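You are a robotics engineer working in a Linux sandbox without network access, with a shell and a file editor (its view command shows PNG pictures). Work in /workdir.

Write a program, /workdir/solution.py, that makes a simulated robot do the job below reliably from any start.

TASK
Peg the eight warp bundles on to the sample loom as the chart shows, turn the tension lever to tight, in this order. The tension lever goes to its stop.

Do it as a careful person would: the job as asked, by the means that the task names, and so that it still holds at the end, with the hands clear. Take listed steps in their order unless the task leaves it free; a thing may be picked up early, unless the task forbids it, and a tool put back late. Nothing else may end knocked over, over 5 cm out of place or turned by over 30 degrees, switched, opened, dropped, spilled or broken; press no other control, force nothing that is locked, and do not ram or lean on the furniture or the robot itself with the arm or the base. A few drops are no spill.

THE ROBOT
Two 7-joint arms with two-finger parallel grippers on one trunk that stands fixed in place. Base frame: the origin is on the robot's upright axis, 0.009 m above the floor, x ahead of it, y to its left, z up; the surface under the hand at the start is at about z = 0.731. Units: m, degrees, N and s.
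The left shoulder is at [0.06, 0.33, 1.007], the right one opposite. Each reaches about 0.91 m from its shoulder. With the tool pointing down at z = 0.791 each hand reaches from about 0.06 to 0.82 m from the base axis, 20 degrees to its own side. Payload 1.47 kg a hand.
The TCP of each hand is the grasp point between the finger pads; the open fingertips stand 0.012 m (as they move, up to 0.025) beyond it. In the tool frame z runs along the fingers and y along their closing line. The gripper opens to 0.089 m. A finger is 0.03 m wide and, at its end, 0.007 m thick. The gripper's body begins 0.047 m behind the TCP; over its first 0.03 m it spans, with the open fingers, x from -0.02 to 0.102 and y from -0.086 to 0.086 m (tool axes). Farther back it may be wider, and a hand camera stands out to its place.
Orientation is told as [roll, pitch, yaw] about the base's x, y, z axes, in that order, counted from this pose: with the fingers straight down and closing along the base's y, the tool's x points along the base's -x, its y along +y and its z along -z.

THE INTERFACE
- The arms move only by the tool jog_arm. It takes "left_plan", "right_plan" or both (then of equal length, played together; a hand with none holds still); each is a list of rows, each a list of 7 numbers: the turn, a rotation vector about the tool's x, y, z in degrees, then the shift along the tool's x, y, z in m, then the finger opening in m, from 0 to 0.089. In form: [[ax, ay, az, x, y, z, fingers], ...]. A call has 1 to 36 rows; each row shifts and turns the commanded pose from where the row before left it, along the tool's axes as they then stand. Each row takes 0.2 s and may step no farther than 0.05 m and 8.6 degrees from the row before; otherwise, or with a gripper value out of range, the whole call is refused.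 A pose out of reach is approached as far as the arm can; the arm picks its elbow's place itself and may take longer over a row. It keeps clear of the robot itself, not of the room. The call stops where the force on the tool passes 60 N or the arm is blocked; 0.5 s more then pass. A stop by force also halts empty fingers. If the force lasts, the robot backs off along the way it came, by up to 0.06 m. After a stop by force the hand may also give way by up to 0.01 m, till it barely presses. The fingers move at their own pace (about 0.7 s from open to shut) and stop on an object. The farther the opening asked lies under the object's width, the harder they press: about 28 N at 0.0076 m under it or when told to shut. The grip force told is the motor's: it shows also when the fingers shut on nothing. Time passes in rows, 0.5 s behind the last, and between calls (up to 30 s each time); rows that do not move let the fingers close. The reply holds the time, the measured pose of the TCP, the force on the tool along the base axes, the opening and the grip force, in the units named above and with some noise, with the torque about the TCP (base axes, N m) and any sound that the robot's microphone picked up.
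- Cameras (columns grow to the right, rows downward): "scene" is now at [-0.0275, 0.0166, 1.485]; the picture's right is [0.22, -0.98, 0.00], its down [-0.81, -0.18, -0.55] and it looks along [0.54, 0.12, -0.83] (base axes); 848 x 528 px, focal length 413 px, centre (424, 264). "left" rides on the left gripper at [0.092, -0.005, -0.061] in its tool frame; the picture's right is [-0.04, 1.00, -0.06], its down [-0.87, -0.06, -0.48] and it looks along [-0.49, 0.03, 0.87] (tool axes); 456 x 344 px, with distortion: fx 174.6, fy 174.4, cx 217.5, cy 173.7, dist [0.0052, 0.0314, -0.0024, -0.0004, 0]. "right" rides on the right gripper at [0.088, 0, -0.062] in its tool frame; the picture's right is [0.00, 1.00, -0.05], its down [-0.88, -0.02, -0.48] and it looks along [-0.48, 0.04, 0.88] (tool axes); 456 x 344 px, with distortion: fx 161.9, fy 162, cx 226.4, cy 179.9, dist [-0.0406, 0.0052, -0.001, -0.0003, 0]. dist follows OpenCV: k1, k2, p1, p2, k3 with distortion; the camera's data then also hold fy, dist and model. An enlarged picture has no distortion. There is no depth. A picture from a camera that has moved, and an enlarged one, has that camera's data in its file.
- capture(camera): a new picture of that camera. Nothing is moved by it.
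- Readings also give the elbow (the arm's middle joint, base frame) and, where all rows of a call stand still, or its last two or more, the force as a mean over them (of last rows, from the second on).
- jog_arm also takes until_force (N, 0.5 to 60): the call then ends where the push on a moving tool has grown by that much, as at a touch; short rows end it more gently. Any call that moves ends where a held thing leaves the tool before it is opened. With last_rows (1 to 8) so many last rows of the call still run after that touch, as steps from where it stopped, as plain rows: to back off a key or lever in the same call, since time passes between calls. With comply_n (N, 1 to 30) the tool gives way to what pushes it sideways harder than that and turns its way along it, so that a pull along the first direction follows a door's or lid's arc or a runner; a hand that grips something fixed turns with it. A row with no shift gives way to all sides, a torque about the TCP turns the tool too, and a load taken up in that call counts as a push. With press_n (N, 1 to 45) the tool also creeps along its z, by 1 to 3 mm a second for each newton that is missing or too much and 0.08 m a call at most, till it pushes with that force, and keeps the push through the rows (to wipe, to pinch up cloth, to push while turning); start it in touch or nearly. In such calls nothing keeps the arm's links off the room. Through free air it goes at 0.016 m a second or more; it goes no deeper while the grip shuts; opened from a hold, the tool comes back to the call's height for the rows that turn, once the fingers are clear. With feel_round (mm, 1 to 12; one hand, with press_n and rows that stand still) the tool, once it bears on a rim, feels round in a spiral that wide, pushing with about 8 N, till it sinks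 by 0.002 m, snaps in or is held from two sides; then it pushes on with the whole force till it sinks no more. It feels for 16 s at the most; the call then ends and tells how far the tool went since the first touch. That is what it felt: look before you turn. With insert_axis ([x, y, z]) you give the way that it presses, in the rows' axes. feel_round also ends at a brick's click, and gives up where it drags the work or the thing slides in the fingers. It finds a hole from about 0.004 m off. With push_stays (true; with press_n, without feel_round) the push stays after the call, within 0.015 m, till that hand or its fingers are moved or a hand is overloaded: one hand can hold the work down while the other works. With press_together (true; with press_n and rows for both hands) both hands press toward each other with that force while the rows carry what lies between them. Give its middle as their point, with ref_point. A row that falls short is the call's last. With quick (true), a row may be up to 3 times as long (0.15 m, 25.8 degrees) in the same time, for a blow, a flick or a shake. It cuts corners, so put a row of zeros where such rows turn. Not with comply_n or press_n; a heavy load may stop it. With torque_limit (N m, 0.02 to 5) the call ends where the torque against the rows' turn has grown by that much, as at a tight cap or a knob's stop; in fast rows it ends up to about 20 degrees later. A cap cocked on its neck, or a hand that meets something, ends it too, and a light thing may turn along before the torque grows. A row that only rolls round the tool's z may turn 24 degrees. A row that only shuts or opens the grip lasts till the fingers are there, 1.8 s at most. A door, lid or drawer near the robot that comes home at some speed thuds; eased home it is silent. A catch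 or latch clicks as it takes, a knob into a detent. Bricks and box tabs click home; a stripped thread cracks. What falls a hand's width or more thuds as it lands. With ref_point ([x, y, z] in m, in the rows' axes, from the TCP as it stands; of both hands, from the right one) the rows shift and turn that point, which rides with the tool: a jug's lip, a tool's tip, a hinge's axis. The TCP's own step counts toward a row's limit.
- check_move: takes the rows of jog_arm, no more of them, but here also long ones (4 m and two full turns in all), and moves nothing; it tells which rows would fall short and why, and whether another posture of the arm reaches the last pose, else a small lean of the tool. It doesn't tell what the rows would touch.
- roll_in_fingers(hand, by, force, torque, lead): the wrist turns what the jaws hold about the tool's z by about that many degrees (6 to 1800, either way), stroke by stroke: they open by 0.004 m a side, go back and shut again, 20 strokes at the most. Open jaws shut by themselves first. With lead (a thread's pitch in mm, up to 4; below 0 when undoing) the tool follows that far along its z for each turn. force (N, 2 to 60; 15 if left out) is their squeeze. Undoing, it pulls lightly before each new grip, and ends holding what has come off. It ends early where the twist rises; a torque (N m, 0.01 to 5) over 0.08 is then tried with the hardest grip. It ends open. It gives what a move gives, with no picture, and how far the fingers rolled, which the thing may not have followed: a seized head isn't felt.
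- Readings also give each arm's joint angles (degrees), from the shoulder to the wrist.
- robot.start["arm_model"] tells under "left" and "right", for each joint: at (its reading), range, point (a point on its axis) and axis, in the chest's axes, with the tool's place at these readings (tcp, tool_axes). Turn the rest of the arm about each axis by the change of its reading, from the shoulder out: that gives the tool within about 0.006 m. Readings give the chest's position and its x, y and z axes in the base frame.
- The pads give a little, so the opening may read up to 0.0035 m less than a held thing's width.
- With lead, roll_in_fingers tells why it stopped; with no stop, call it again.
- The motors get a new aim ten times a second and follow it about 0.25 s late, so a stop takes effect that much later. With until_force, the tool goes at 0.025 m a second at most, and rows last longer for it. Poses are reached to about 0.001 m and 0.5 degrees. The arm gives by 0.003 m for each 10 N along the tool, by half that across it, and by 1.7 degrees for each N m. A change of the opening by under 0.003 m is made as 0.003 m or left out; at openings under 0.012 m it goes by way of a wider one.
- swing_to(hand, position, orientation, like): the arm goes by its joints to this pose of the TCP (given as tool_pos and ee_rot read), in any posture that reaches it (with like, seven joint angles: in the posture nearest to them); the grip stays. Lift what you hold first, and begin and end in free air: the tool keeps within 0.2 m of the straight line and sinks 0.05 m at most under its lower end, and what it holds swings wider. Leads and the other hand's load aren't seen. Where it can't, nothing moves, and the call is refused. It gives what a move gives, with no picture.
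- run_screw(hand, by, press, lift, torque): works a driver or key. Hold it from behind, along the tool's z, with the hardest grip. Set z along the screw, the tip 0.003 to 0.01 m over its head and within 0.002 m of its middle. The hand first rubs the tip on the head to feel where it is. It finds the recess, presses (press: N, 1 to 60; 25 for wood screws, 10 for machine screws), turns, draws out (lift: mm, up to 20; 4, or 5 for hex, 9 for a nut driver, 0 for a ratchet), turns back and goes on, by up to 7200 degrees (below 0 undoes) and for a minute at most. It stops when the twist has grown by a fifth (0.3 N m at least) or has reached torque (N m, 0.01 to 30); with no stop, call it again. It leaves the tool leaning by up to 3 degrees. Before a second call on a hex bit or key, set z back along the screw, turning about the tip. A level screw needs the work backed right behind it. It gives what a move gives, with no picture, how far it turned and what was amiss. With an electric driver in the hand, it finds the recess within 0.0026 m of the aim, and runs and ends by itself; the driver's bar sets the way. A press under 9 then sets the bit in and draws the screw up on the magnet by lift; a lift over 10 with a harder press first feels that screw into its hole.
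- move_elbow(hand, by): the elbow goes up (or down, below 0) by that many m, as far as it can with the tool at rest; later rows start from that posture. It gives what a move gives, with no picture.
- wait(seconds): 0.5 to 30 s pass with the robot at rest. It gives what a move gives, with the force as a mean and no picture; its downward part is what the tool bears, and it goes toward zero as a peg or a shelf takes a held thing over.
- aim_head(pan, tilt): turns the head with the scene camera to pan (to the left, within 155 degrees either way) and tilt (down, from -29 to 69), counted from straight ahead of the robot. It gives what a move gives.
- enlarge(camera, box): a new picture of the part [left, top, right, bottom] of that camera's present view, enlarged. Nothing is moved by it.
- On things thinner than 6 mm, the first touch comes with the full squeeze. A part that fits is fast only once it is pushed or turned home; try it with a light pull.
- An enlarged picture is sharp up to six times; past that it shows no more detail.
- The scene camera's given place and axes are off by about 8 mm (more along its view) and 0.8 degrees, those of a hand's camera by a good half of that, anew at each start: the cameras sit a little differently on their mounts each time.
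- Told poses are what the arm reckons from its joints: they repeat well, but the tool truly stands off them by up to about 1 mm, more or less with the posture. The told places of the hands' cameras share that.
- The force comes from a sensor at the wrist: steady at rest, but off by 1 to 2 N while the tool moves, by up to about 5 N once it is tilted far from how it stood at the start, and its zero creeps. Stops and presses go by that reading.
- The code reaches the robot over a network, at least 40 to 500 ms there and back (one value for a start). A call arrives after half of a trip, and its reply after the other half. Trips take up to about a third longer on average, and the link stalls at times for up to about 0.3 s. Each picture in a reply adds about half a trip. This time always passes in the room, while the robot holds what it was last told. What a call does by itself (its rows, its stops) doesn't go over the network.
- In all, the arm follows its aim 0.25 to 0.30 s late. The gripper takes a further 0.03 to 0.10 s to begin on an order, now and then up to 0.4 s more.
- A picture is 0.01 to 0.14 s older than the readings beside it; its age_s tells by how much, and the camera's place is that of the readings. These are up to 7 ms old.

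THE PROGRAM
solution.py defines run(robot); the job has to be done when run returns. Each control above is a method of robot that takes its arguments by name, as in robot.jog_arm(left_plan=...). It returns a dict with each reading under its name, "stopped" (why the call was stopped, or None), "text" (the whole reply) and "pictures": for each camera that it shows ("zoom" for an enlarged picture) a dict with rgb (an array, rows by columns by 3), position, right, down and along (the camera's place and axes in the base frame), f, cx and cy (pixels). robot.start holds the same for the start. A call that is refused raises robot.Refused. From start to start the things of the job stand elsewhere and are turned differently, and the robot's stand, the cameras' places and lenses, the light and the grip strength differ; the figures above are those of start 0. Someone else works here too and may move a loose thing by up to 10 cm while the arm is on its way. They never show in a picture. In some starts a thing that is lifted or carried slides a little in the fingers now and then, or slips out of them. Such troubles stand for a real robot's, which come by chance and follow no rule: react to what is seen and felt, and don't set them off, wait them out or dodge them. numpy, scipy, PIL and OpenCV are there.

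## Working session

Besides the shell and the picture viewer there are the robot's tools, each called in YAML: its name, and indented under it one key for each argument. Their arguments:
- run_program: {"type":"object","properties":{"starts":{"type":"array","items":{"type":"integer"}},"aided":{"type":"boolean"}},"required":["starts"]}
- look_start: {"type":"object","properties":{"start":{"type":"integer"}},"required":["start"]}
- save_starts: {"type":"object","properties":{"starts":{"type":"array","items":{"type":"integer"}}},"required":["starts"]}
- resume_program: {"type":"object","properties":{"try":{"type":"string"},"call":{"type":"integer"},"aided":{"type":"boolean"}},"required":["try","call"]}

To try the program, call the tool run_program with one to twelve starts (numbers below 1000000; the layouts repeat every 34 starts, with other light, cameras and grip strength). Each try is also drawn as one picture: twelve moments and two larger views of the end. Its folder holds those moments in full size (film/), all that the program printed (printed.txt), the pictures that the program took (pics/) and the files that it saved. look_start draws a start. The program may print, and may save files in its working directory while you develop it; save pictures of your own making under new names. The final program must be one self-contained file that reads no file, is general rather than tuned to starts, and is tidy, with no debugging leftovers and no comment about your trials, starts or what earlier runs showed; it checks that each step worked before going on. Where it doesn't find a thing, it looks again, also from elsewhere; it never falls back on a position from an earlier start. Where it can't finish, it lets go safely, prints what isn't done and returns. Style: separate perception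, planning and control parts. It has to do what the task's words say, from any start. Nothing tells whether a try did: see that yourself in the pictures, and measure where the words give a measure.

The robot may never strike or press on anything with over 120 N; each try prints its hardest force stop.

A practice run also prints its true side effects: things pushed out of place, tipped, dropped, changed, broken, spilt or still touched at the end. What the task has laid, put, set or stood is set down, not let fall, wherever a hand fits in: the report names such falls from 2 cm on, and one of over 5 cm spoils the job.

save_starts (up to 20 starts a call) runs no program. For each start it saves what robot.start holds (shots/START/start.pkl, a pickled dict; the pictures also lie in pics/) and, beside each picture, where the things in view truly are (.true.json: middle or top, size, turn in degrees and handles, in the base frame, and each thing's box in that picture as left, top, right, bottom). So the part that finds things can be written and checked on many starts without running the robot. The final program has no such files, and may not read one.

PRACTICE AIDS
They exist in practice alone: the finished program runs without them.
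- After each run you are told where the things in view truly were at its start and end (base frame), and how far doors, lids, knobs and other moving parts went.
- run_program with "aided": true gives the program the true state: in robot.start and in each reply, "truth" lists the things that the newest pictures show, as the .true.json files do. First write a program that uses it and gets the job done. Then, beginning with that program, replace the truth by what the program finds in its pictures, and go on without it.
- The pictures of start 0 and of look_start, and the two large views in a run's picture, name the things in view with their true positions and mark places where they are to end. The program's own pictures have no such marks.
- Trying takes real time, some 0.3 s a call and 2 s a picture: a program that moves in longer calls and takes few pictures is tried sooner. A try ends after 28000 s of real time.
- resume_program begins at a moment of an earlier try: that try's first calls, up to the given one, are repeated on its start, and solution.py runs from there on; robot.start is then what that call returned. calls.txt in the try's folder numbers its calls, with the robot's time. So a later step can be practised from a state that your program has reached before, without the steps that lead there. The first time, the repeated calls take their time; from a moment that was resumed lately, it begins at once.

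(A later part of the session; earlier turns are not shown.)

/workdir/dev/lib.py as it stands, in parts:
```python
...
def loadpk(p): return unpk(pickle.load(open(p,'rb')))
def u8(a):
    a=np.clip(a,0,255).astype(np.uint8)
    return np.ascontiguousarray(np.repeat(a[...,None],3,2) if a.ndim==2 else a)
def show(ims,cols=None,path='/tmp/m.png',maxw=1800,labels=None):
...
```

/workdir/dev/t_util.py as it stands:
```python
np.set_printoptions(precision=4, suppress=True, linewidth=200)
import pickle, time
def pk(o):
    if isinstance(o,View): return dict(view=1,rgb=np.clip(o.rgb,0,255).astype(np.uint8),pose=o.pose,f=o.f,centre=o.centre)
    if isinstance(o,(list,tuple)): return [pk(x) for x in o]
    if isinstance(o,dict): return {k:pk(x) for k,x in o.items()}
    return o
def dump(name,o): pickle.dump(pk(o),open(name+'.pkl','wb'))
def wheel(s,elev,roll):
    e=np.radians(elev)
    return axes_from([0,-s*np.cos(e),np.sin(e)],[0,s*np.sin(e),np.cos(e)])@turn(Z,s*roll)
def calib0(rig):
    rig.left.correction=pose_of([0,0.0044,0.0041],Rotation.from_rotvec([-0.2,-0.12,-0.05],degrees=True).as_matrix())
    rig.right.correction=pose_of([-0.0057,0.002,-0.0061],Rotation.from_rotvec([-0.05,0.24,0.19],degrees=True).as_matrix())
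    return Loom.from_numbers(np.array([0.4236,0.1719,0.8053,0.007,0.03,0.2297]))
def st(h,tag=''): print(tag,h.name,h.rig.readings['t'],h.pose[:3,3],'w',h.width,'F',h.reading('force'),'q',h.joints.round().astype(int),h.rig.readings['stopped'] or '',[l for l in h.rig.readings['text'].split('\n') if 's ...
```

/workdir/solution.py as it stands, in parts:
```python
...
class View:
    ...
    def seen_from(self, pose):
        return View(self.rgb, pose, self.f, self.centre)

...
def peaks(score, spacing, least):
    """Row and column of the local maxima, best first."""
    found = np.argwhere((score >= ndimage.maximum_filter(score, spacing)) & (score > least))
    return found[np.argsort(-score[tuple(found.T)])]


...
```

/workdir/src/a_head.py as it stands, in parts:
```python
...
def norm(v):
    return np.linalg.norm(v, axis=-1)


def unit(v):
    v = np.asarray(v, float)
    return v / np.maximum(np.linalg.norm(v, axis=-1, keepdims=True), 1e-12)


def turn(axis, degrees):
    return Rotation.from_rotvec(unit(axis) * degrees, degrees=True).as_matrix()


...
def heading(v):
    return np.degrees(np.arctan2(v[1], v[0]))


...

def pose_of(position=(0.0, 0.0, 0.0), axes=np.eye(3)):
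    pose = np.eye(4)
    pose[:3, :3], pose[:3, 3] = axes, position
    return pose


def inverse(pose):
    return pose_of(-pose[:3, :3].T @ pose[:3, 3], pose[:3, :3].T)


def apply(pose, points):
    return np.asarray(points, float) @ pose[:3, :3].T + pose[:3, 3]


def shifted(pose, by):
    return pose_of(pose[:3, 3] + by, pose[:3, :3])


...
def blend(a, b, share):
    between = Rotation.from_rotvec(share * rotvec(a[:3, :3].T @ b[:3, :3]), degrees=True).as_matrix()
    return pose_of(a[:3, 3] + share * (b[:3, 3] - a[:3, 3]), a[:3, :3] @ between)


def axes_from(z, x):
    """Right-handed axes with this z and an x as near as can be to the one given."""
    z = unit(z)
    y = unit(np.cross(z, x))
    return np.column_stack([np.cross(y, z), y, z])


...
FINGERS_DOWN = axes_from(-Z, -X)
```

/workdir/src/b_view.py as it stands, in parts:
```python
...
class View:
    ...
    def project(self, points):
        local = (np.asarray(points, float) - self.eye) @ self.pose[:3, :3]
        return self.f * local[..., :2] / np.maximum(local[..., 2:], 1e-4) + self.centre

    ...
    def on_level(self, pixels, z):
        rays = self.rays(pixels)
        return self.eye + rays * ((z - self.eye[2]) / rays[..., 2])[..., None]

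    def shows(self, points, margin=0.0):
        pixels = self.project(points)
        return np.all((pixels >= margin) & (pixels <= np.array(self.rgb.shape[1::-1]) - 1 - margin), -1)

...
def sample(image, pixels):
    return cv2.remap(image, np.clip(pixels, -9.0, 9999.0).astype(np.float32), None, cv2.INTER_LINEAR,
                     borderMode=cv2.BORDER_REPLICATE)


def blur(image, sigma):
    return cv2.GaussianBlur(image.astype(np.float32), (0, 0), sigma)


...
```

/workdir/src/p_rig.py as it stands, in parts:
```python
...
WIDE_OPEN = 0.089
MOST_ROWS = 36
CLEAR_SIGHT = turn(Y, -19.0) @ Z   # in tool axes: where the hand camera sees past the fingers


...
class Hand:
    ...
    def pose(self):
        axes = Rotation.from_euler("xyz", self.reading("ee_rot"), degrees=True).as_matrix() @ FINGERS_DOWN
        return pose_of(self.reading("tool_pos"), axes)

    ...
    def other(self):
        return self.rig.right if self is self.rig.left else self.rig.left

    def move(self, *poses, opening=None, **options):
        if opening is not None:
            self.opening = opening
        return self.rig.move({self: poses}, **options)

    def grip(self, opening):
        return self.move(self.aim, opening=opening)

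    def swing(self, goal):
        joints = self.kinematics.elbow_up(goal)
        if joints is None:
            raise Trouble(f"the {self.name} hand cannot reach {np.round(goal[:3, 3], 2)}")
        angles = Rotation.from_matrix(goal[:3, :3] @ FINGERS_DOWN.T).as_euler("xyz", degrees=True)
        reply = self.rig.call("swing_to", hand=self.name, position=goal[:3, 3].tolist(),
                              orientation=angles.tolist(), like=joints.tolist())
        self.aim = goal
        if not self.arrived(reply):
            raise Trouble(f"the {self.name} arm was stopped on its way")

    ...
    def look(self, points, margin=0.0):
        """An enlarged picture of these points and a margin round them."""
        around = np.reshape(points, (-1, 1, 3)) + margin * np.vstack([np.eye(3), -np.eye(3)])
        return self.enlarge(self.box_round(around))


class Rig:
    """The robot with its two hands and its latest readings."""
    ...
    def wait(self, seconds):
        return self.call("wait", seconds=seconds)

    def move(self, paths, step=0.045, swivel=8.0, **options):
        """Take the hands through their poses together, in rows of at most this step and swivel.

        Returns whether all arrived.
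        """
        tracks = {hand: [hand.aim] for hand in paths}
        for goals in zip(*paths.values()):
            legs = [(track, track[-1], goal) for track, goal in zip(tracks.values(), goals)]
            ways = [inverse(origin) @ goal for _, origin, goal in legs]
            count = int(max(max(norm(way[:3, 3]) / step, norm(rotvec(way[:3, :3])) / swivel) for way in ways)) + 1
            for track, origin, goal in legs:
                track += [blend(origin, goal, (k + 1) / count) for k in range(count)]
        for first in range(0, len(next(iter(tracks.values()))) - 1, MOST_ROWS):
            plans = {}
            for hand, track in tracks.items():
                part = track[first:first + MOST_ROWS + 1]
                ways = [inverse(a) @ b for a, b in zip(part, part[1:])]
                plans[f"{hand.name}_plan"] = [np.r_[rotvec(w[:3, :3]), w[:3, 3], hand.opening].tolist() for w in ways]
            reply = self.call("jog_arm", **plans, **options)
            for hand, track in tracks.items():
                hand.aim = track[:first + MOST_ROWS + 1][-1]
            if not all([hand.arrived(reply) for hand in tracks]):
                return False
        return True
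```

View /tmp/m.png

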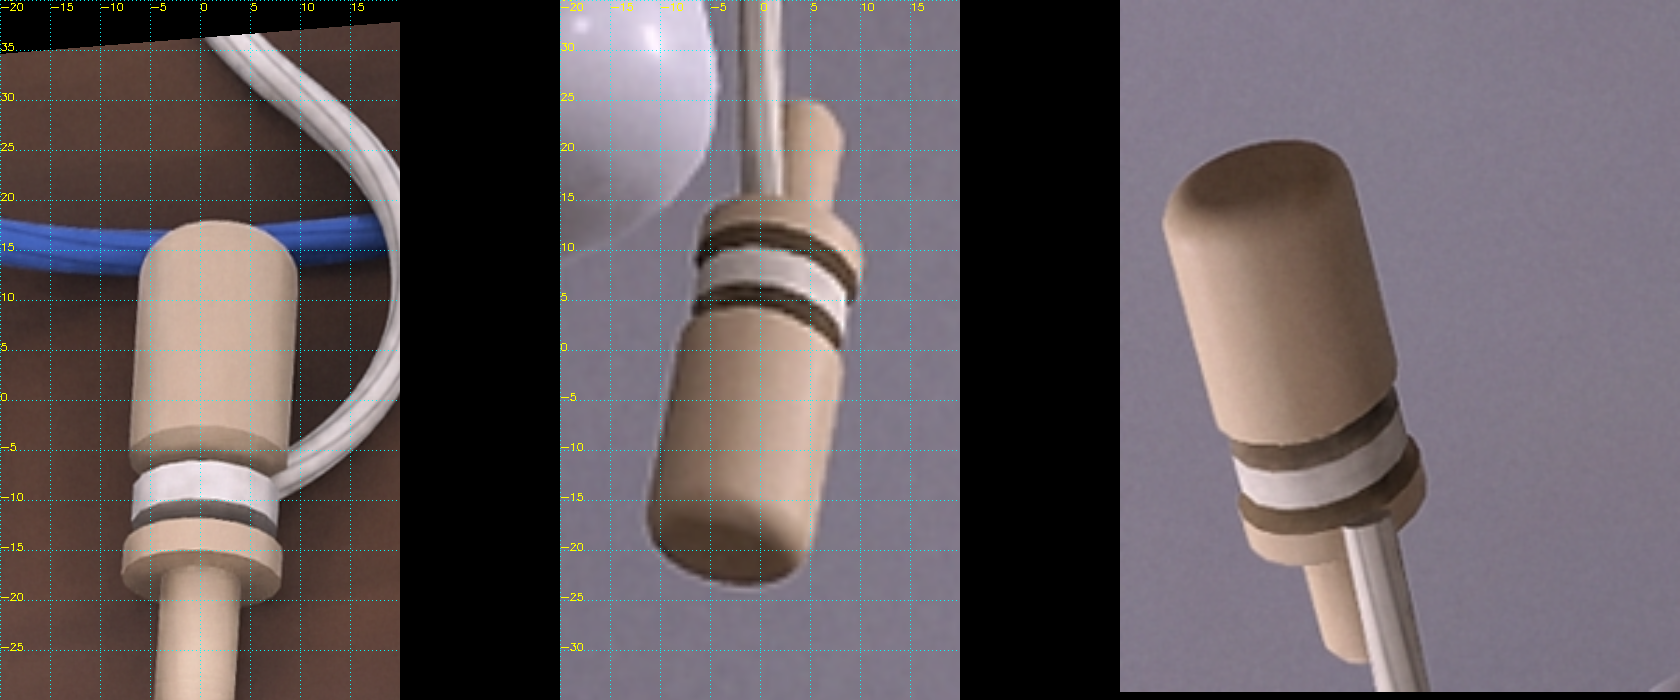

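```bash
cd /workdir && cat > src/d_peg.py <<'EOF'
# ======================================================================================
# Perception: one peg
# ======================================================================================

# Along a peg's axis, counted from the face of its flange that seats on a bar.
PIN_TIP, FLANGE_BACK, BAND, HEAD_FOOT, HEAD_END = 0.014, -0.0036, -0.008, -0.014, -0.034
PIN_RADIUS, BAND_RADIUS, PEG_RADIUS = 0.004, 0.0073, 0.008
HEAD_MIDDLE = (HEAD_FOOT + HEAD_END) / 2

# Place along the axis, radius, and whether the ring shows as a sharp edge.
PEG_RINGS = np.array([
    (HEAD_END, 0.006, 0), (HEAD_END + 0.0006, 0.0074, 0), (HEAD_END + 0.002, PEG_RADIUS, 0),
    (HEAD_FOOT, PEG_RADIUS, 1), (BAND - 0.0023, 0.004, 0), (BAND - 0.0022, BAND_RADIUS, 1),
    (BAND + 0.0022, BAND_RADIUS, 1), (BAND + 0.0023, 0.004, 0), (FLANGE_BACK - 0.0001, 0.004, 0),
    (FLANGE_BACK, PEG_RADIUS, 1), (0.0, PEG_RADIUS, 1), (0.0001, PIN_RADIUS, 0),
    (PIN_TIP - 0.0015, PIN_RADIUS, 0), (PIN_TIP, 0.003, 0)])


@dataclass
class Peg:
    """The middle of its seating face, and the direction in which its pin points."""
    seat: np.ndarray
    axis: np.ndarray

    def at(self, along):
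        return self.seat + np.multiply.outer(along, self.axis)

    def moved(self, pose):
        return Peg(apply(pose, self.seat), pose[:3, :3] @ self.axis)

    @property
    def ends(self):
        return self.at([HEAD_END, PIN_TIP])

    def facing(self, eye):
        """Its frame, with z along the pin and x toward the eye."""
        return pose_of(self.seat, axes_from(self.axis, eye - self.seat))

    def gap(self, other):
        return float(norm(self.ends - other.ends).max())


def peg_edges(peg, eye, inner):
    """Points and directions of the peg's outline as seen from the eye; with `inner`, of its other edges too."""
    frame = peg.facing(eye)
    eye = apply(inverse(frame), eye)
    along, radius, sharp = PEG_RINGS.T
    angles = np.linspace(0.0, 2 * np.pi, 28, endpoint=False)
    spokes = np.column_stack([np.cos(angles), np.sin(angles), 0 * angles])
    rings = radius[:, None, None] * spokes + along[:, None, None] * Z
    slopes = np.vstack([[0.0, 1.0], np.diff(PEG_RINGS[:, :2], axis=0), [0.0, -1.0]])
    faces = slopes[:, 0, None, None] * spokes - slopes[:, 1, None, None] * Z
    before, after = (np.sum(face * (eye - rings), -1) > 0 for face in (faces[:-1], faces[1:]))
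    outer = (along < HEAD_FOOT) | (along >= 0.0) & (radius != PIN_RADIUS) | (along > 0.01)
    shown = (before != after) & outer[:, None] | (before | after) & (inner * sharp[:, None] > 0)
    points, directions = [rings[shown]], [np.broadcast_to(np.cross(Z, spokes), rings.shape)[shown]]
    for first, last, r in ((HEAD_END + 0.003, HEAD_FOOT, PEG_RADIUS), (FLANGE_BACK + 0.001, 0.0, PEG_RADIUS),
                           (0.001, PIN_TIP - 0.0015, PIN_RADIUS)):
        for side in (-1.0, 1.0):
            cosine = min(r / max(eye[0], 1e-6), 1.0)
            line = r * np.array([cosine, side * np.sqrt(1 - cosine ** 2), 0.0]) + np.outer(np.arange(first, last, 0.0012), Z)
            points.append(line)
            directions.append(0 * line + Z)
    points, directions = np.vstack(points), np.vstack(directions)
    sight = points[:, None] + unit(eye - points)[:, None] * np.geomspace(0.0007, 0.045, 30)[:, None]
    clear = np.all(norm(sight[..., :2]) > np.interp(sight[..., 2], along, radius, 0.0, 0.0) - 0.0001, 1)
    return apply(frame, points[clear]), directions[clear] @ frame[:3, :3].T


def match_edges(view, peg, reach):
    """Points of the peg's edges, their normals in the picture, the nearest real edges, and how distinct these are."""
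    points, directions = peg_edges(peg, view.eye, inner=reach < 0.0012)
    pixels = view.project(points)
    normals = unit(view.project(points + 1e-4 * directions) - pixels) @ [[0.0, 1.0], [-1.0, 0.0]]
    scale = view.f / norm(peg.seat - view.eye)
    steps = np.linspace(-1.0, 1.0, 41) * max(reach * scale, 2.0)
    half = max(0.8, steps[1] - steps[0])
    ahead, behind = (np.sqrt(blur(sample(view.rgb, pixels[:, None] + (steps + d)[:, None] * normals[:, None]), 0.01) + 4.0)
                     for d in (half, -half))
    change = ndimage.gaussian_filter1d(norm(ahead - behind), 0.5 / (steps[1] - steps[0]), axis=1)
    best = np.argmax(change * np.exp(-0.7 * (steps / steps[-1]) ** 2), 1)
    distinct = np.clip(change[np.arange(len(best)), best] - 0.5, 0.0, 1.0) * view.shows(points, 2) * (best % 40 > 0)
    return points, normals, pixels + steps[best, None] * normals, distinct


def fit_peg(views, peg, expect=None, reaches=(0.003, 0.003, 0.002, 0.0015, 0.001, 0.001, 0.0006, 0.0006)):
    """Move a guessed peg till its edges lie on those in the pictures.

    `expect` gives further misses of a peg, in standard deviations.
    Returns the peg and the share of its edges that were found.
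    """
    for reach in reaches:
        matches = [match_edges(view, peg, reach) for view in views]
        frame = peg.facing(views[0].eye)

        def motion(five):
            return frame @ pose_of(five[:3], Rotation.from_rotvec(np.r_[five[3:], 0.0] / 0.02).as_matrix()) @ inverse(frame)

        def gaps(five):
            return np.concatenate([np.sum((view.project(apply(motion(five), points)) - found) * normals, 1)
                                   * norm(peg.seat - view.eye) / view.f
                                   for view, (points, normals, found, _) in zip(views, matches)])

        def misses(five, weights):
            return np.r_[gaps(five) * weights / reach, five / 0.02, expect(peg.moved(motion(five))) if expect else []]

        distinct = np.concatenate([match[3] for match in matches])
        five = np.zeros(5)
        for _ in range(3):
            weights = distinct / np.sqrt(1.0 + (3.0 * gaps(five) / reach) ** 2)
            now = misses(five, weights)
            slopes = np.column_stack([(misses(five + d, weights) - now) / 1e-5 for d in 1e-5 * np.eye(5)])
            five -= np.linalg.lstsq(slopes, now, rcond=None)[0]
        share = float(np.mean((distinct > 0.3) & (np.abs(gaps(five)) < 0.0004)))
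        peg = peg.moved(motion(five))
    return peg, share


EOF
cat >> dev/lib.py <<'EOF'
def drawpeg(v,pegs,size=450,margin=0.012,inner=True):
    pegs=pegs if isinstance(pegs,list) else [pegs]
    px=v.project(pegs[0].ends); c=px.mean(0); r=(0.026+margin)*v.f/((pegs[0].seat-v.eye)@v.pose[:3,2]); k=size/(2*r)
    M=np.array([[k,0,size/2-k*c[0]],[0,k,size/2-k*c[1]]]); im=u8(cv2.warpAffine(v.rgb,M,(size,size),flags=cv2.INTER_CUBIC))
    for p,col in zip(pegs,[(0,255,0),(255,0,0),(0,128,255)]*9):
        for q in v.project(peg_edges(p,v.eye,inner)[0])@M[:,:2].T+M[:,2]: cv2.circle(im,tuple(int(x) for x in np.clip(np.round(q*4),-9999,9999)),4,col,-1,cv2.LINE_AA,2)
    return im
EOF
rm -f /tmp/m.png && python -c "
exec(open('dev/lib.py').read())
d=loadpk('runs/011_start0/hang.pkl'); e=loadpk('runs/012_start0/hang.pkl')
ax=-turn(Z,98.3)@X
p0=Peg(np.array([0.5962,0.5376,0.7445])+0.018*ax,ax)
t=time.time(); p,s=fit_peg([d[0]],p0); print(p,s,time.time()-t)
q0=Peg(np.array([0.497,0,1.257]),unit([0.15,0,1])); q,s=fit_peg([e[-1]],q0); print(q,s)
show([drawpeg(d[0],p,850,0.004),drawpeg(e[-1],q,850,0.004)])
"
```

```text
Peg(seat=array([0.5989, 0.5195, 0.749 ]), axis=array([ 0.2008, -0.9534,  0.2251])) 0.7151515151515152 0.02751469612121582
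Peg(seat=array([ 0.4974, -0.0039,  1.2541]), axis=array([0.1533, 0.2473, 0.9568])) 0.8389261744966443
```

View /tmp/m.png

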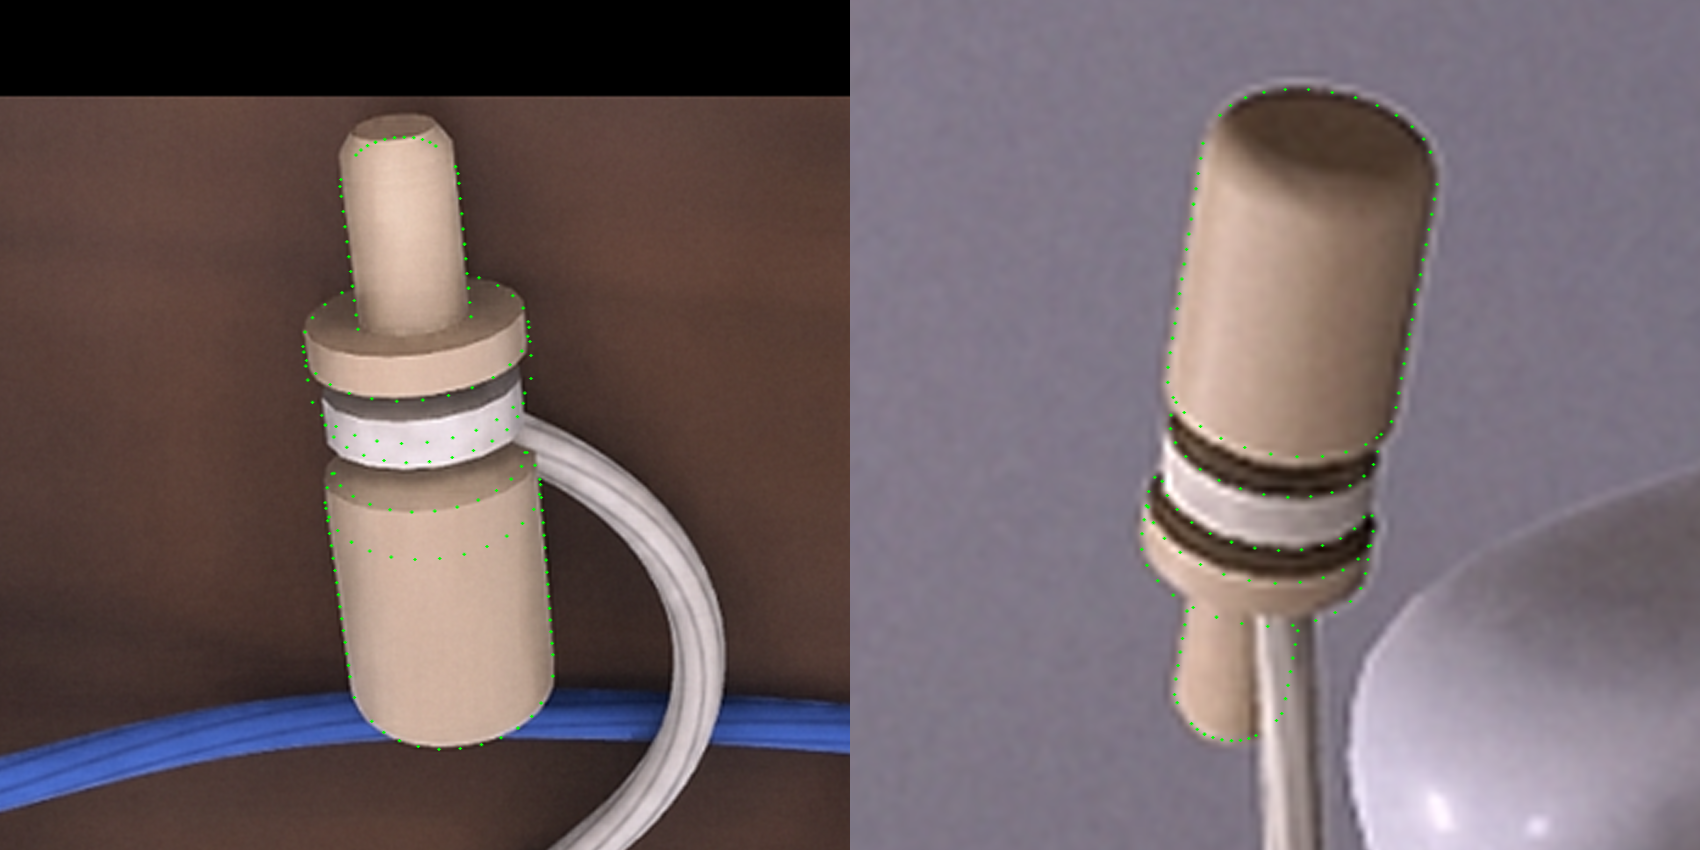

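```bash
cd /workdir && python -c "
exec(open('dev/lib.py').read())
d=loadpk('runs/011_start0/hang.pkl'); v=d[0]
ax=-turn(Z,98.3)@X
p,s=fit_peg([v],Peg(np.array([0.5962,0.5376,0.7445])+0.018*ax,ax))
size=850;px=v.project(p.ends); c=px.mean(0); r=(0.030)*v.f/((p.seat-v.eye)@v.pose[:3,2]); k=size/(2*r)
a=unit([0.19,-0.98,0]); z=0.7443
P=lambda x,y,dz: v.on_level((np.array([x,y])-425)/k+c,z+dz)
o=P(415,356,0.008)
for n,x,y,dz in [('tip',392,127.5,0),('tiptop',392,139,0.0028),('flb',418,399,0.008),('bf',420,421,0.0073),('bb',422,467,0.0073),('hf',430,511,0.008),('he',445,748,0.007),('pinroot',412,335,0.004)]: print(n,round((P(x,y,dz)-o)@a*1000,1))
for n,x0,y0,x1,y1 in [('pin',346,235,461,225),('fl',303,325,526,305),('band',323,405,522,390),('head',336,580,546,560),('tip',354,130,432,125)]: print(n,round(norm(P(x0,y0,0)-P(x1,y1,0))*1000,2))
"
```

```text
tip 13.9
tiptop 13.9
flb -3.2
bf -5.2
bb -8.7
hf -11.9
he -32.2
pinroot 0.0
pin 8.2
fl 16.17
band 14.66
head 16.04
tip 5.45
```

```bash
cd /workdir && python - <<'EOF'
import re
s=open('src/d_peg.py').read()
s=s.replace("0.014, -0.0036, -0.008, -0.014, -0.034","0.014, -0.003, -0.007, -0.012, -0.032")
s=s.replace("BAND - 0.0023","BAND - 0.0019").replace("BAND - 0.0022","BAND - 0.0018").replace("BAND + 0.0022","BAND + 0.0018").replace("BAND + 0.0023","BAND + 0.0019")
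s=s.replace("(PIN_TIP - 0.0015, PIN_RADIUS, 0), (PIN_TIP, 0.003, 0)","(PIN_TIP - 0.002, PIN_RADIUS, 0), (PIN_TIP, 0.0027, 0)")
open('src/d_peg.py','w').write(s)
EOF
rm -f /tmp/m.png && python -c "
exec(open('dev/lib.py').read())
d=loadpk('runs/011_start0/hang.pkl'); e=loadpk('runs/012_start0/hang.pkl')
ax=-turn(Z,98.3)@X
p0=Peg(np.array([0.5962,0.5376,0.7445])+0.018*ax,ax)
t=time.time(); p,s=fit_peg([d[0]],p0); print(p,s,time.time()-t)
q0=Peg(np.array([0.497,0,1.257]),unit([0.15,0,1])); q,s=fit_peg([e[-1]],q0); print(q,s)
show([drawpeg(d[0],p,650,0.004),drawpeg(e[-1],q,650,0.004)])
"
```

```text
Peg(seat=array([0.5986, 0.5206, 0.7456]), axis=array([ 0.2028, -0.9756,  0.0841])) 0.7151515151515152 0.02119588851928711
Peg(seat=array([0.4969, 0.0021, 1.2557]), axis=array([ 0.205 , -0.0617,  0.9768])) 0.5286624203821656
```

View /tmp/m.png

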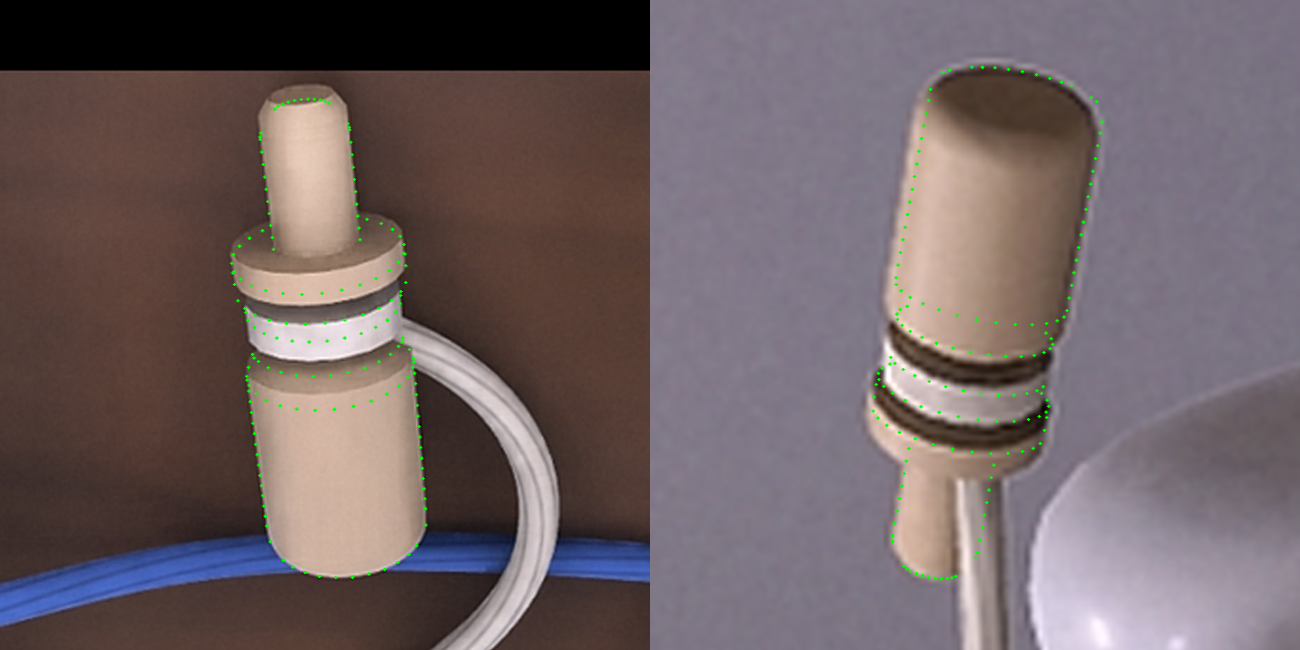

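```bash
cd /workdir && python - <<'EOF'
s=open('src/d_peg.py').read()
i=s.index("def match_edges")
s=s[:i]+'''def match_edges(view, peg, reach):
    """Points of the peg's edges, their normals in the picture, the nearest real edges, and how distinct these are."""
    points, directions = peg_edges(peg, view.eye, inner=reach < 0.0012)
    pixels = view.project(points)
    normals = unit(view.project(points + 1e-4 * directions) - pixels) @ [[0.0, 1.0], [-1.0, 0.0]]
    reach = max(reach * view.f / norm(peg.seat - view.eye), 1.5)
    steps = np.linspace(-1.0, 1.0, 41) * reach
    half = max(0.8, reach / 20)
    ahead, behind = (np.sqrt(sample(view.rgb, pixels[:, None] + (steps + d)[:, None] * normals[:, None]) + 4.0)
                     for d in (half, -half))
    change = ndimage.gaussian_filter1d(norm(ahead - behind), 10.0 / reach, axis=1)
    best = np.argmax(change * np.exp(-0.7 * (steps / reach) ** 2), 1)
    distinct = np.clip(change[np.arange(len(best)), best] - 0.5, 0.0, 1.0)
    return points, normals, pixels + steps[best, None] * normals, distinct * view.shows(points, 2) * (best % 40 > 0)


def snap_peg(views, peg, expect, reaches):
    """Draw the peg's edges on to those near them in the pictures; returns the peg and the share that fit."""
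    for reach in reaches:
        matches = [match_edges(view, peg, reach) for view in views]
        frame = peg.facing(views[0].eye)

        def motion(five):
            tilt = Rotation.from_rotvec(np.r_[five[3:], 0.0] / 0.02).as_matrix()
            return frame @ pose_of(five[:3], tilt) @ inverse(frame)

        def misses(five):
            moved = motion(five)
            gaps = [np.sum((view.project(apply(moved, points)) - found) * normals, 1) * norm(peg.seat - view.eye) / view.f
                    for view, (points, normals, found, _) in zip(views, matches)]
            return np.concatenate([np.concatenate(gaps) / reach, five / 0.02, expect(peg.moved(moved))])

        distinct = np.concatenate([match[3] for match in matches])
        edges, five = slice(len(distinct)), np.zeros(5)
        now = misses(five)
        slopes = np.column_stack([(misses(d) - now) / 1e-5 for d in 1e-5 * np.eye(5)])
        weights = np.ones(len(now))
        for _ in range(5):
            weights[edges] = distinct / np.sqrt(1.0 + (3.0 * (now + slopes @ five)[edges]) ** 2)
            five = -np.linalg.lstsq(slopes * weights[:, None], now * weights, rcond=None)[0]
        peg = peg.moved(motion(five))
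    return peg, float(np.mean(distinct * np.exp(-(reach * (now + slopes @ five)[edges] / 0.0004) ** 2)))


def fit_peg(views, guess, expect=lambda peg: []):
    """The peg near this guess that suits the pictures best, and how well it does (0 to 1).

    `expect` gives a peg's misses against what else is known of it, in standard deviations.
    The rings at its neck are easily taken for each other, so the fit starts from several tilts and shifts.
    """
    rough, _ = snap_peg(views, guess, expect, (0.003, 0.003, 0.002, 0.0015))
    fits = []
    for origin, tilt, slide in [(guess, 0, 0.0), *itertools.product([rough], range(-20, 21, 10), (-0.0017, 0.0, 0.0017))]:
        axis = turn(origin.facing(views[0].eye)[:3, 1], tilt) @ origin.axis
        peg, share = snap_peg(views, Peg(origin.at(HEAD_FOOT + slide) - HEAD_FOOT * axis, axis), expect,
                              (0.0011, 0.0011, 0.0008, 0.0006))
        fits.append((peg, share - 0.005 * np.sum(np.square(expect(peg)))))
    return max(fits, key=lambda fit: fit[1])


'''
s=s.replace("(PIN_TIP, 0.0027, 0)","(PIN_TIP, 0.0027, 1)")
open('src/d_peg.py','w').write(s)
EOF
rm -f /tmp/m.png && python -c "
exec(open('dev/lib.py').read())
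d=loadpk('runs/011_start0/hang.pkl'); e=loadpk('runs/012_start0/hang.pkl')
ax=-turn(Z,98.3)@X
p0=Peg(np.array([0.5962,0.5376,0.7445])+0.018*ax,ax)
t=time.time(); p,s=fit_peg([d[0]],p0); print(p,s,time.time()-t)
q0=Peg(np.array([0.497,0,1.257]),unit([0.15,0,1]))
for i in range(1,6): q,s=fit_peg([e[-i]],q0); print(q,s)
show([drawpeg(d[0],p,650,0.004),drawpeg(e[-1],q,650,0.004)])
"
```

```text
Peg(seat=array([0.5987, 0.5199, 0.744 ]), axis=array([ 0.2014, -0.9794, -0.0133])) 0.9246694872669056 0.11371111869812012
Peg(seat=array([ 0.4974, -0.0086,  1.2519]), axis=array([0.1619, 0.1852, 0.9693])) 0.8888966407283774
Peg(seat=array([ 0.4974, -0.0085,  1.2519]), axis=array([0.1616, 0.1854, 0.9693])) 0.8816732727035498
Peg(seat=array([ 0.4974, -0.0084,  1.252 ]), axis=array([0.1617, 0.1841, 0.9695])) 0.8793852183744877
Peg(seat=array([ 0.4975, -0.0085,  1.2519]), axis=array([0.1623, 0.1859, 0.9691])) 0.8865111609354182
Peg(seat=array([ 0.4974, -0.0085,  1.2519]), axis=array([0.1616, 0.1876, 0.9689])) 0.8729948684000274
```

View /tmp/m.png

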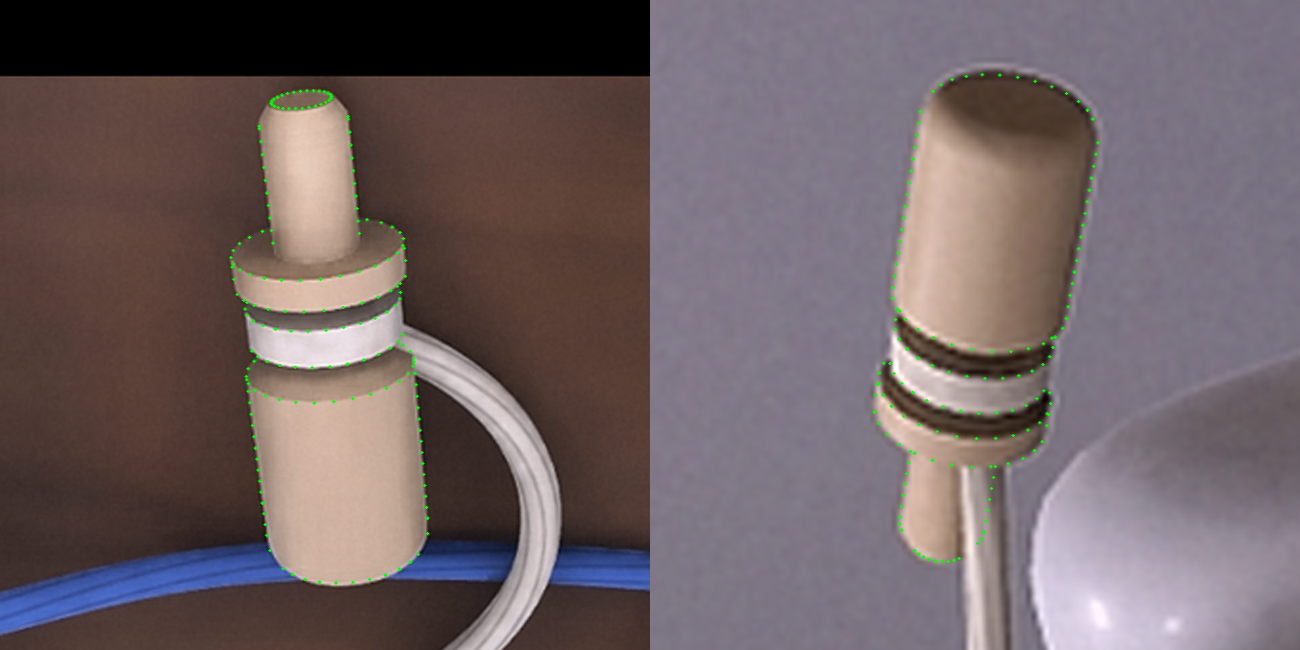

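```bash
cd /workdir && cat >> src/d_peg.py <<'EOF'
def seek_peg(view, guesses, reach, expect=lambda peg: []):
    """Search the picture for a peg turned like one of the guesses and within reach of it."""
    grain = 0.0005
    depth = (guesses[0].seat - view.eye) @ view.pose[:3, 2]
    zoom = depth / grain / view.f
    tones = blur(np.sqrt(cv2.resize(view.rgb, None, fx=zoom, fy=zoom, interpolation=cv2.INTER_AREA) + 4.0), 0.7)
    down, right = np.gradient(tones, axis=(0, 1))
    span = int(reach / grain)
    edges = [np.pad(blur(np.clip(2.5 * norm(np.cos(a) * right + np.sin(a) * down) - 0.3, 0.0, 1.0), 1.0), 2 * span)
             for a in np.arange(8) * np.pi / 8]
    edges = [edge - 0.7 * edges[k - 4] for k, edge in enumerate(edges)]
    candidates = []
    for guess in guesses:
        points, directions = peg_edges(guess, view.eye, inner=True)
        pixels = view.project(points)
        kinds = np.round(heading((view.project(points + 1e-4 * directions) - pixels).T) / 22.5 + 4).astype(int) % 8
        corners = np.clip(np.round(zoom * pixels) + span, 0, np.array(edges[0].shape[::-1]) - 2 * span).astype(int)
        score = sum(edges[k][i:i + 2 * span, j:j + 2 * span] for k, (j, i) in zip(kinds, corners)) / len(points)
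        for i, j in peaks(score, 9, 0.0)[:2]:
            candidates.append((score[i, j], guess.moved(pose_of(view.pose[:3, :2] @ [j - span, i - span] * grain))))
    best = [peg for _, peg in sorted(candidates, key=lambda candidate: -candidate[0])[:4]]
    return max((fit_peg([view], peg, expect) for peg in best + guesses[:1]), key=lambda fit: fit[1])


EOF
python - <<'EOF'
s=open('/workdir/src/p_rig.py').read()
s=s.replace('''        angles = Rotation.from_matrix(goal[:3, :3] @ FINGERS_DOWN.T).as_euler("xyz", degrees=True)
''','''        angles = roll_pitch_yaw(goal[:3, :3] @ FINGERS_DOWN.T)
''')
s=s.replace('''    def move(self, paths, step=0.045, swivel=8.0, **options):
        """Take the hands through their poses together, in rows of at most this step and swivel.

''','''    def move(self, paths, step=0.045, swivel=8.0, steady=False, **options):
        """Take the hands through their poses together, in rows of at most this step and swivel.

        A steady move speeds up and slows down over one swing of a hanging peg, and so leaves it at rest.
''')
s=s.replace('''            for track, origin, goal in legs:
                track += [blend(origin, goal, (k + 1) / count) for k in range(count)]
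''','''            pace = np.convolve(np.ones(count + -count % SWING_ROWS), np.ones(SWING_ROWS)) if steady else np.ones(count)
            for track, origin, goal in legs:
                track += [blend(origin, goal, share) for share in np.cumsum(pace) / pace.sum()]
''')
s=s.replace("MOST_ROWS = 36\n","MOST_ROWS = 36\nSWING_ROWS = 5                     # as long as one swing of a peg on its cord\n")
open('/workdir/src/p_rig.py','w').write(s)
s=open('/workdir/src/a_head.py').read()
s=s.replace('''def pose_of(''','''def roll_pitch_yaw(matrix):
    yaw = heading(matrix[:, 0])
    rest = turn(Z, -yaw) @ matrix
    return np.array([heading([rest[1, 1], -rest[1, 2]]), heading([rest[0, 0], -rest[2, 0]]), yaw])


def pose_of(''',1)
open('/workdir/src/a_head.py','w').write(s)
EOF
cat >> dev/t_util.py <<'EOF'
def hang_guesses(p): return [Peg(p,Z)]+[Peg(p,turn(Z,a)@turn(X,14)@Z) for a in range(0,360,45)]
HELD=Peg(np.array([-0.0105,0,0.039]),turn(Y,-20)@Z)
def inhand(p): return [p.at(HEAD_MIDDLE)[1]/0.001,p.axis[1]/0.03]
def catch(h,P,out):
    s=h.side; rig=h.rig
    for k in range(8):
        vs=[h.look(P,0.05) for _ in range(3)]
        fs=[seek_peg(v,hang_guesses(P),0.035) for v in vs]
        sw=max(a[0].gap(b[0]) for a in fs for b in fs); print('swing',round(sw*1000,1),[round(f[1],2) for f in fs],fs[0][0])
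        if sw<0.006: break
        rig.wait(8)
    peg=fs[-1][0]; out.append((vs[-1],peg.seat,peg.axis))
    def grasp(peg):
        elev=np.clip(heading([-s*peg.axis[1],peg.axis[2]])-20,58,80); ax=wheel(s,elev,-180)
        return pose_of(peg.at(HEAD_MIDDLE)-ax@HELD.at(HEAD_MIDDLE),ax)
    g=grasp(peg); pre=g@pose_of(-0.04*Z)
    h.move(pre,opening=0.06); st(h,'pre')
    v=h.look(peg.ends,0.02); p2,sc=seek_peg(v,[peg],0.015); print('below',p2,sc); out.append((v,p2.seat,p2.axis))
    p3,sc=fit_peg([v,vs[-1]],p2); print('both',p3,sc)
    h.move(grasp(p3)); h.grip(0); st(h,'caught')
    return inspect(h,out)
def inspect(h,out):
    T=h.pose; v=h.look(HELD.moved(T).ends,0.015)
    p,sc=seek_peg(v.seen_from(inverse(T)@v.pose),[Peg(HELD.at(HEAD_MIDDLE)-HEAD_MIDDLE*a,a) for a in [turn(Y,t)@HELD.axis for t in (0,-12,12)]],0.012,inhand)
    print('held',h.name,p,round(sc,2)); q=p.moved(T); out.append((v,q.seat,q.axis)); return p
EOF
cat > dev/t_catch.py <<'EOF'
def run(robot):
    rig=Rig(robot); L,R=rig.hands; loom=calib0(rig); out=[]
    try:
        g=pose_of([0.5950,0.5376,0.7649],turn(Z,101.5)@FINGERS_DOWN)
        R.swing(pose_of([0.5,-0.09,1.24],wheel(-1,0,-180)))
        L.swing(shifted(g,0.1*Z))
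        L.move(shifted(g,0.01*Z),opening=0.028); L.move(g,step=0.004); L.grip(0); st(L)
        L.move(shifted(g,0.18*Z),step=0.03)
        L.move(shifted(g,0.30*Z),step=0.005)
        L.move(pose_of([0.5,0.25,1.25],wheel(1,-70,0)),step=0.03,swivel=6,steady=True); st(L)
        L.move(pose_of([0.5,0.02,1.47],wheel(1,0,0)),step=0.03,swivel=6,steady=True); st(L)
        pr=catch(R,np.array([0.5,0,1.25]),out)
        nl=np.array([0.011,0,0.021]); nr=pr.at(BAND)
        C=np.array([0.5,0,1.36]); pl=[];prr=[]
        for k in range(0,7):
            a=np.pi*k/6; o=np.array([0,np.sin(a)*0.08,np.cos(a)*0.105])
            al=wheel(1,0,-180*k/6); ar=wheel(-1,70*(1-k/6),-180)
            pl.append(pose_of(C+o-al@nl,al)); prr.append(pose_of(C-o-ar@nr,ar))
        print(rig.move({L:pl,R:prr})); st(L); st(R)
        inspect(R,out)
        L.move(shifted(L.aim,-0.018*Z)); st(L)
        L.grip(0.03); rig.wait(1); L.move(L.aim@pose_of(-0.07*Z),opening=0.06); st(L)
        pl=catch(L,np.array([0.5,0,1.235]),out)
        st(L); st(R)
    finally: dump('out',out)
EOF
cat src/[a-p]_*.py dev/t_util.py dev/t_catch.py > solution.py
cat > dev/sh_out.py <<'EOF'
import sys
exec(open('/workdir/dev/lib.py').read())
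if os.path.exists('/tmp/m.png'): os.remove('/tmp/m.png')
d=loadpk(sorted(glob.glob('/workdir/runs/*/out.pkl'))[-1] if len(sys.argv)<2 else sys.argv[1])
show([drawpeg(o[0],Peg(o[1],o[2]),400) if isinstance(o,list) else o.rgb for o in d],4)
EOF
```

```text
(no output)
```

run_program:
  starts: [0]

```text
start 0: the program ran to its end; ended at 57 s after 31 calls; force stops 0; side effects: warp peg cream front is still touched; warp peg cream back is still touched; picture: runs/013_start0/film.png
truly, at the start (base frame, m): warp bundle middle [0.52, 0.491, 0.74]; warp peg middle [0.56, 0.601, 0.744], turned 131.0 degrees; warp peg middle [0.48, 0.381, 0.738], turned -49.0 degrees; warp bundle middle [0.532, -0.129, 0.74]; warp peg middle [0.502, -0.217, 0.744], turned 134.0 degrees; warp peg middle [0.532, -0.016, 0.738], turned 153.0 degrees; warp bundle middle [0.59, 0.553, 0.743]; warp peg middle [0.479, 0.535, 0.744], turned -97.0 degrees; warp peg middle [0.701, 0.548, 0.738], turned -150.0 degrees; warp bundle middle [0.602, -0.172, 0.744]; warp peg middle [0.496, -0.147, 0.744], turned 155.0 degrees; warp peg middle [0.709, -0.178, 0.738], turned 165.0 degrees; warp bundle middle [0.548, 0.341, 0.733]; warp peg middle [0.435, 0.363, 0.738], turned 107.0 degrees; warp peg middle [0.669, 0.334, 0.738], turned -89.0 degrees; warp bundle middle [0.314, -0.078, 0.707]
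truly, at the end (base frame, m): warp bundle middle [0.521, 0.488, 0.74]; warp peg middle [0.573, 0.584, 0.744], turned -52.0 degrees; warp peg middle [0.48, 0.381, 0.738], turned -49.0 degrees; warp bundle middle [0.532, -0.129, 0.74]; warp peg middle [0.502, -0.217, 0.744], turned 134.0 degrees; warp peg middle [0.532, -0.016, 0.738], turned 153.0 degrees; warp bundle middle [0.594, 0.556, 0.744]; warp peg middle [0.482, 0.537, 0.745], turned -105.0 degrees; warp peg middle [0.701, 0.548, 0.739], turned -150.0 degrees; warp bundle middle [0.602, -0.172, 0.744]; warp peg middle [0.496, -0.147, 0.744], turned 155.0 degrees; warp peg middle [0.709, -0.178, 0.738], turned 165.0 degrees; warp bundle middle [0.548, 0.341, 0.733]; warp peg middle [0.435, 0.363, 0.738], turned 107.0 degrees; warp peg middle [0.669, 0.334, 0.738], turned -89.0 degrees; warp bundle middle [0.314, -0.078, 0.707]
 left 11.6 [0.5949 0.538  0.7654] w 0.0156 F [-0.6 -0.6  2.6] q [ -22   35    1  103    0   42 -100]  []
 left 23.7 [0.4998 0.25   1.2499] w 0.0156 F [ 0.7 -1.2  0. ] q [-12   2  11  70  21 108 -85]  []
 left 28.3 [0.4996 0.0198 1.4697] w 0.0156 F [ 2.2 -4.1  2.1] q [ -8   0  18  77  88  80 -77]  []
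swing 0.7 [np.float64(0.91), np.float64(0.9), np.float64(0.9)] Peg(seat=array([ 0.5006, -0.0094,  1.253 ]), axis=array([0.128 , 0.2044, 0.9705]))
pre right 33.0 [ 0.4985 -0.0422  1.1801] w 0.0601 F [ 0.   0.7 -1.1] q [  7  23   9 126 134 129  38]  []
below Peg(seat=array([ 0.5009, -0.0079,  1.2533]), axis=array([0.076 , 0.2341, 0.9692])) 0.8164347596423771
both Peg(seat=array([ 0.501 , -0.0093,  1.2525]), axis=array([0.1249, 0.206 , 0.9706])) 0.6599770941388899
caught right 36.0 [ 0.4979 -0.0204  1.2139] w 0.0165 F [-0.3  0.5 -1.5] q [  8  20  12 125 138 124  40]  []
held right Peg(seat=array([-0.0122,  0.0002,  0.0441]), axis=array([-0.2879,  0.025 ,  0.9573])) 0.77
True
 left 42.6 [0.4991 0.0212 1.266 ] w 0.0156 F [ 1.7 -3.6  2.7] q [ -6  -6  14 112  94  82  74]  []
 right 42.6 [ 0.4995 -0.0368  1.4552] w 0.0161 F [ 0.   0.5 -0.6] q [ -2  -1   9  80  89  83 101]  []
held right Peg(seat=array([-0.0122, -0.0002,  0.045 ]), axis=array([-0.2615,  0.0202,  0.965 ])) 0.68
 left 44.4 [0.4997 0.0211 1.248 ] w 0.0156 F [ 1.9 -3.6  2.5] q [ -6  -6  14 114  94  82  72]  []
 left 48.3 [0.4996 0.091  1.2481] w 0.0596 F [ 1.9 -3.9  2.4] q [-10  -7   8 115  90  92  72]  []
swing 0.7 [np.float64(0.8), np.float64(0.8), np.float64(0.79)] Peg(seat=array([ 0.4959, -0.0031,  1.2285]), axis=array([-0.2123, -0.1243,  0.9693]))
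pre left 53.2 [0.5006 0.0251 1.1544] w 0.0596 F [ 1.6 -1.3  3.5] q [ -2  33  23 122 128 128  30]  []
below Peg(seat=array([ 0.4955, -0.0047,  1.2289]), axis=array([-0.215 , -0.1177,  0.9695])) 0.7756505640832916
both Peg(seat=array([ 0.4958, -0.0047,  1.2292]), axis=array([-0.2164, -0.1219,  0.9687])) 0.7210489441912766
caught left 56.5 [0.5001 0.0035 1.1904] w 0.0156 F [ 1.6 -1.6  4. ] q [ -2  29  26 121 133 124  32]  []
held left Peg(seat=array([-0.0028,  0.0006,  0.0253]), axis=array([-0.6846, -0.0125,  0.7288])) 0.73
 left 56.5 [0.5001 0.0035 1.1904] w 0.0156 F [ 1.6 -1.6  4. ] q [ -2  29  26 121 133 124  32]  []
 right 56.5 [ 0.4998 -0.037   1.4551] w 0.0161 F [ 0.5  0.4 -1.1] q [ -2  -1   9  80  89  83 101]  []
```

```bash
cd /workdir && python dev/sh_out.py
```

```text
(no output)
```

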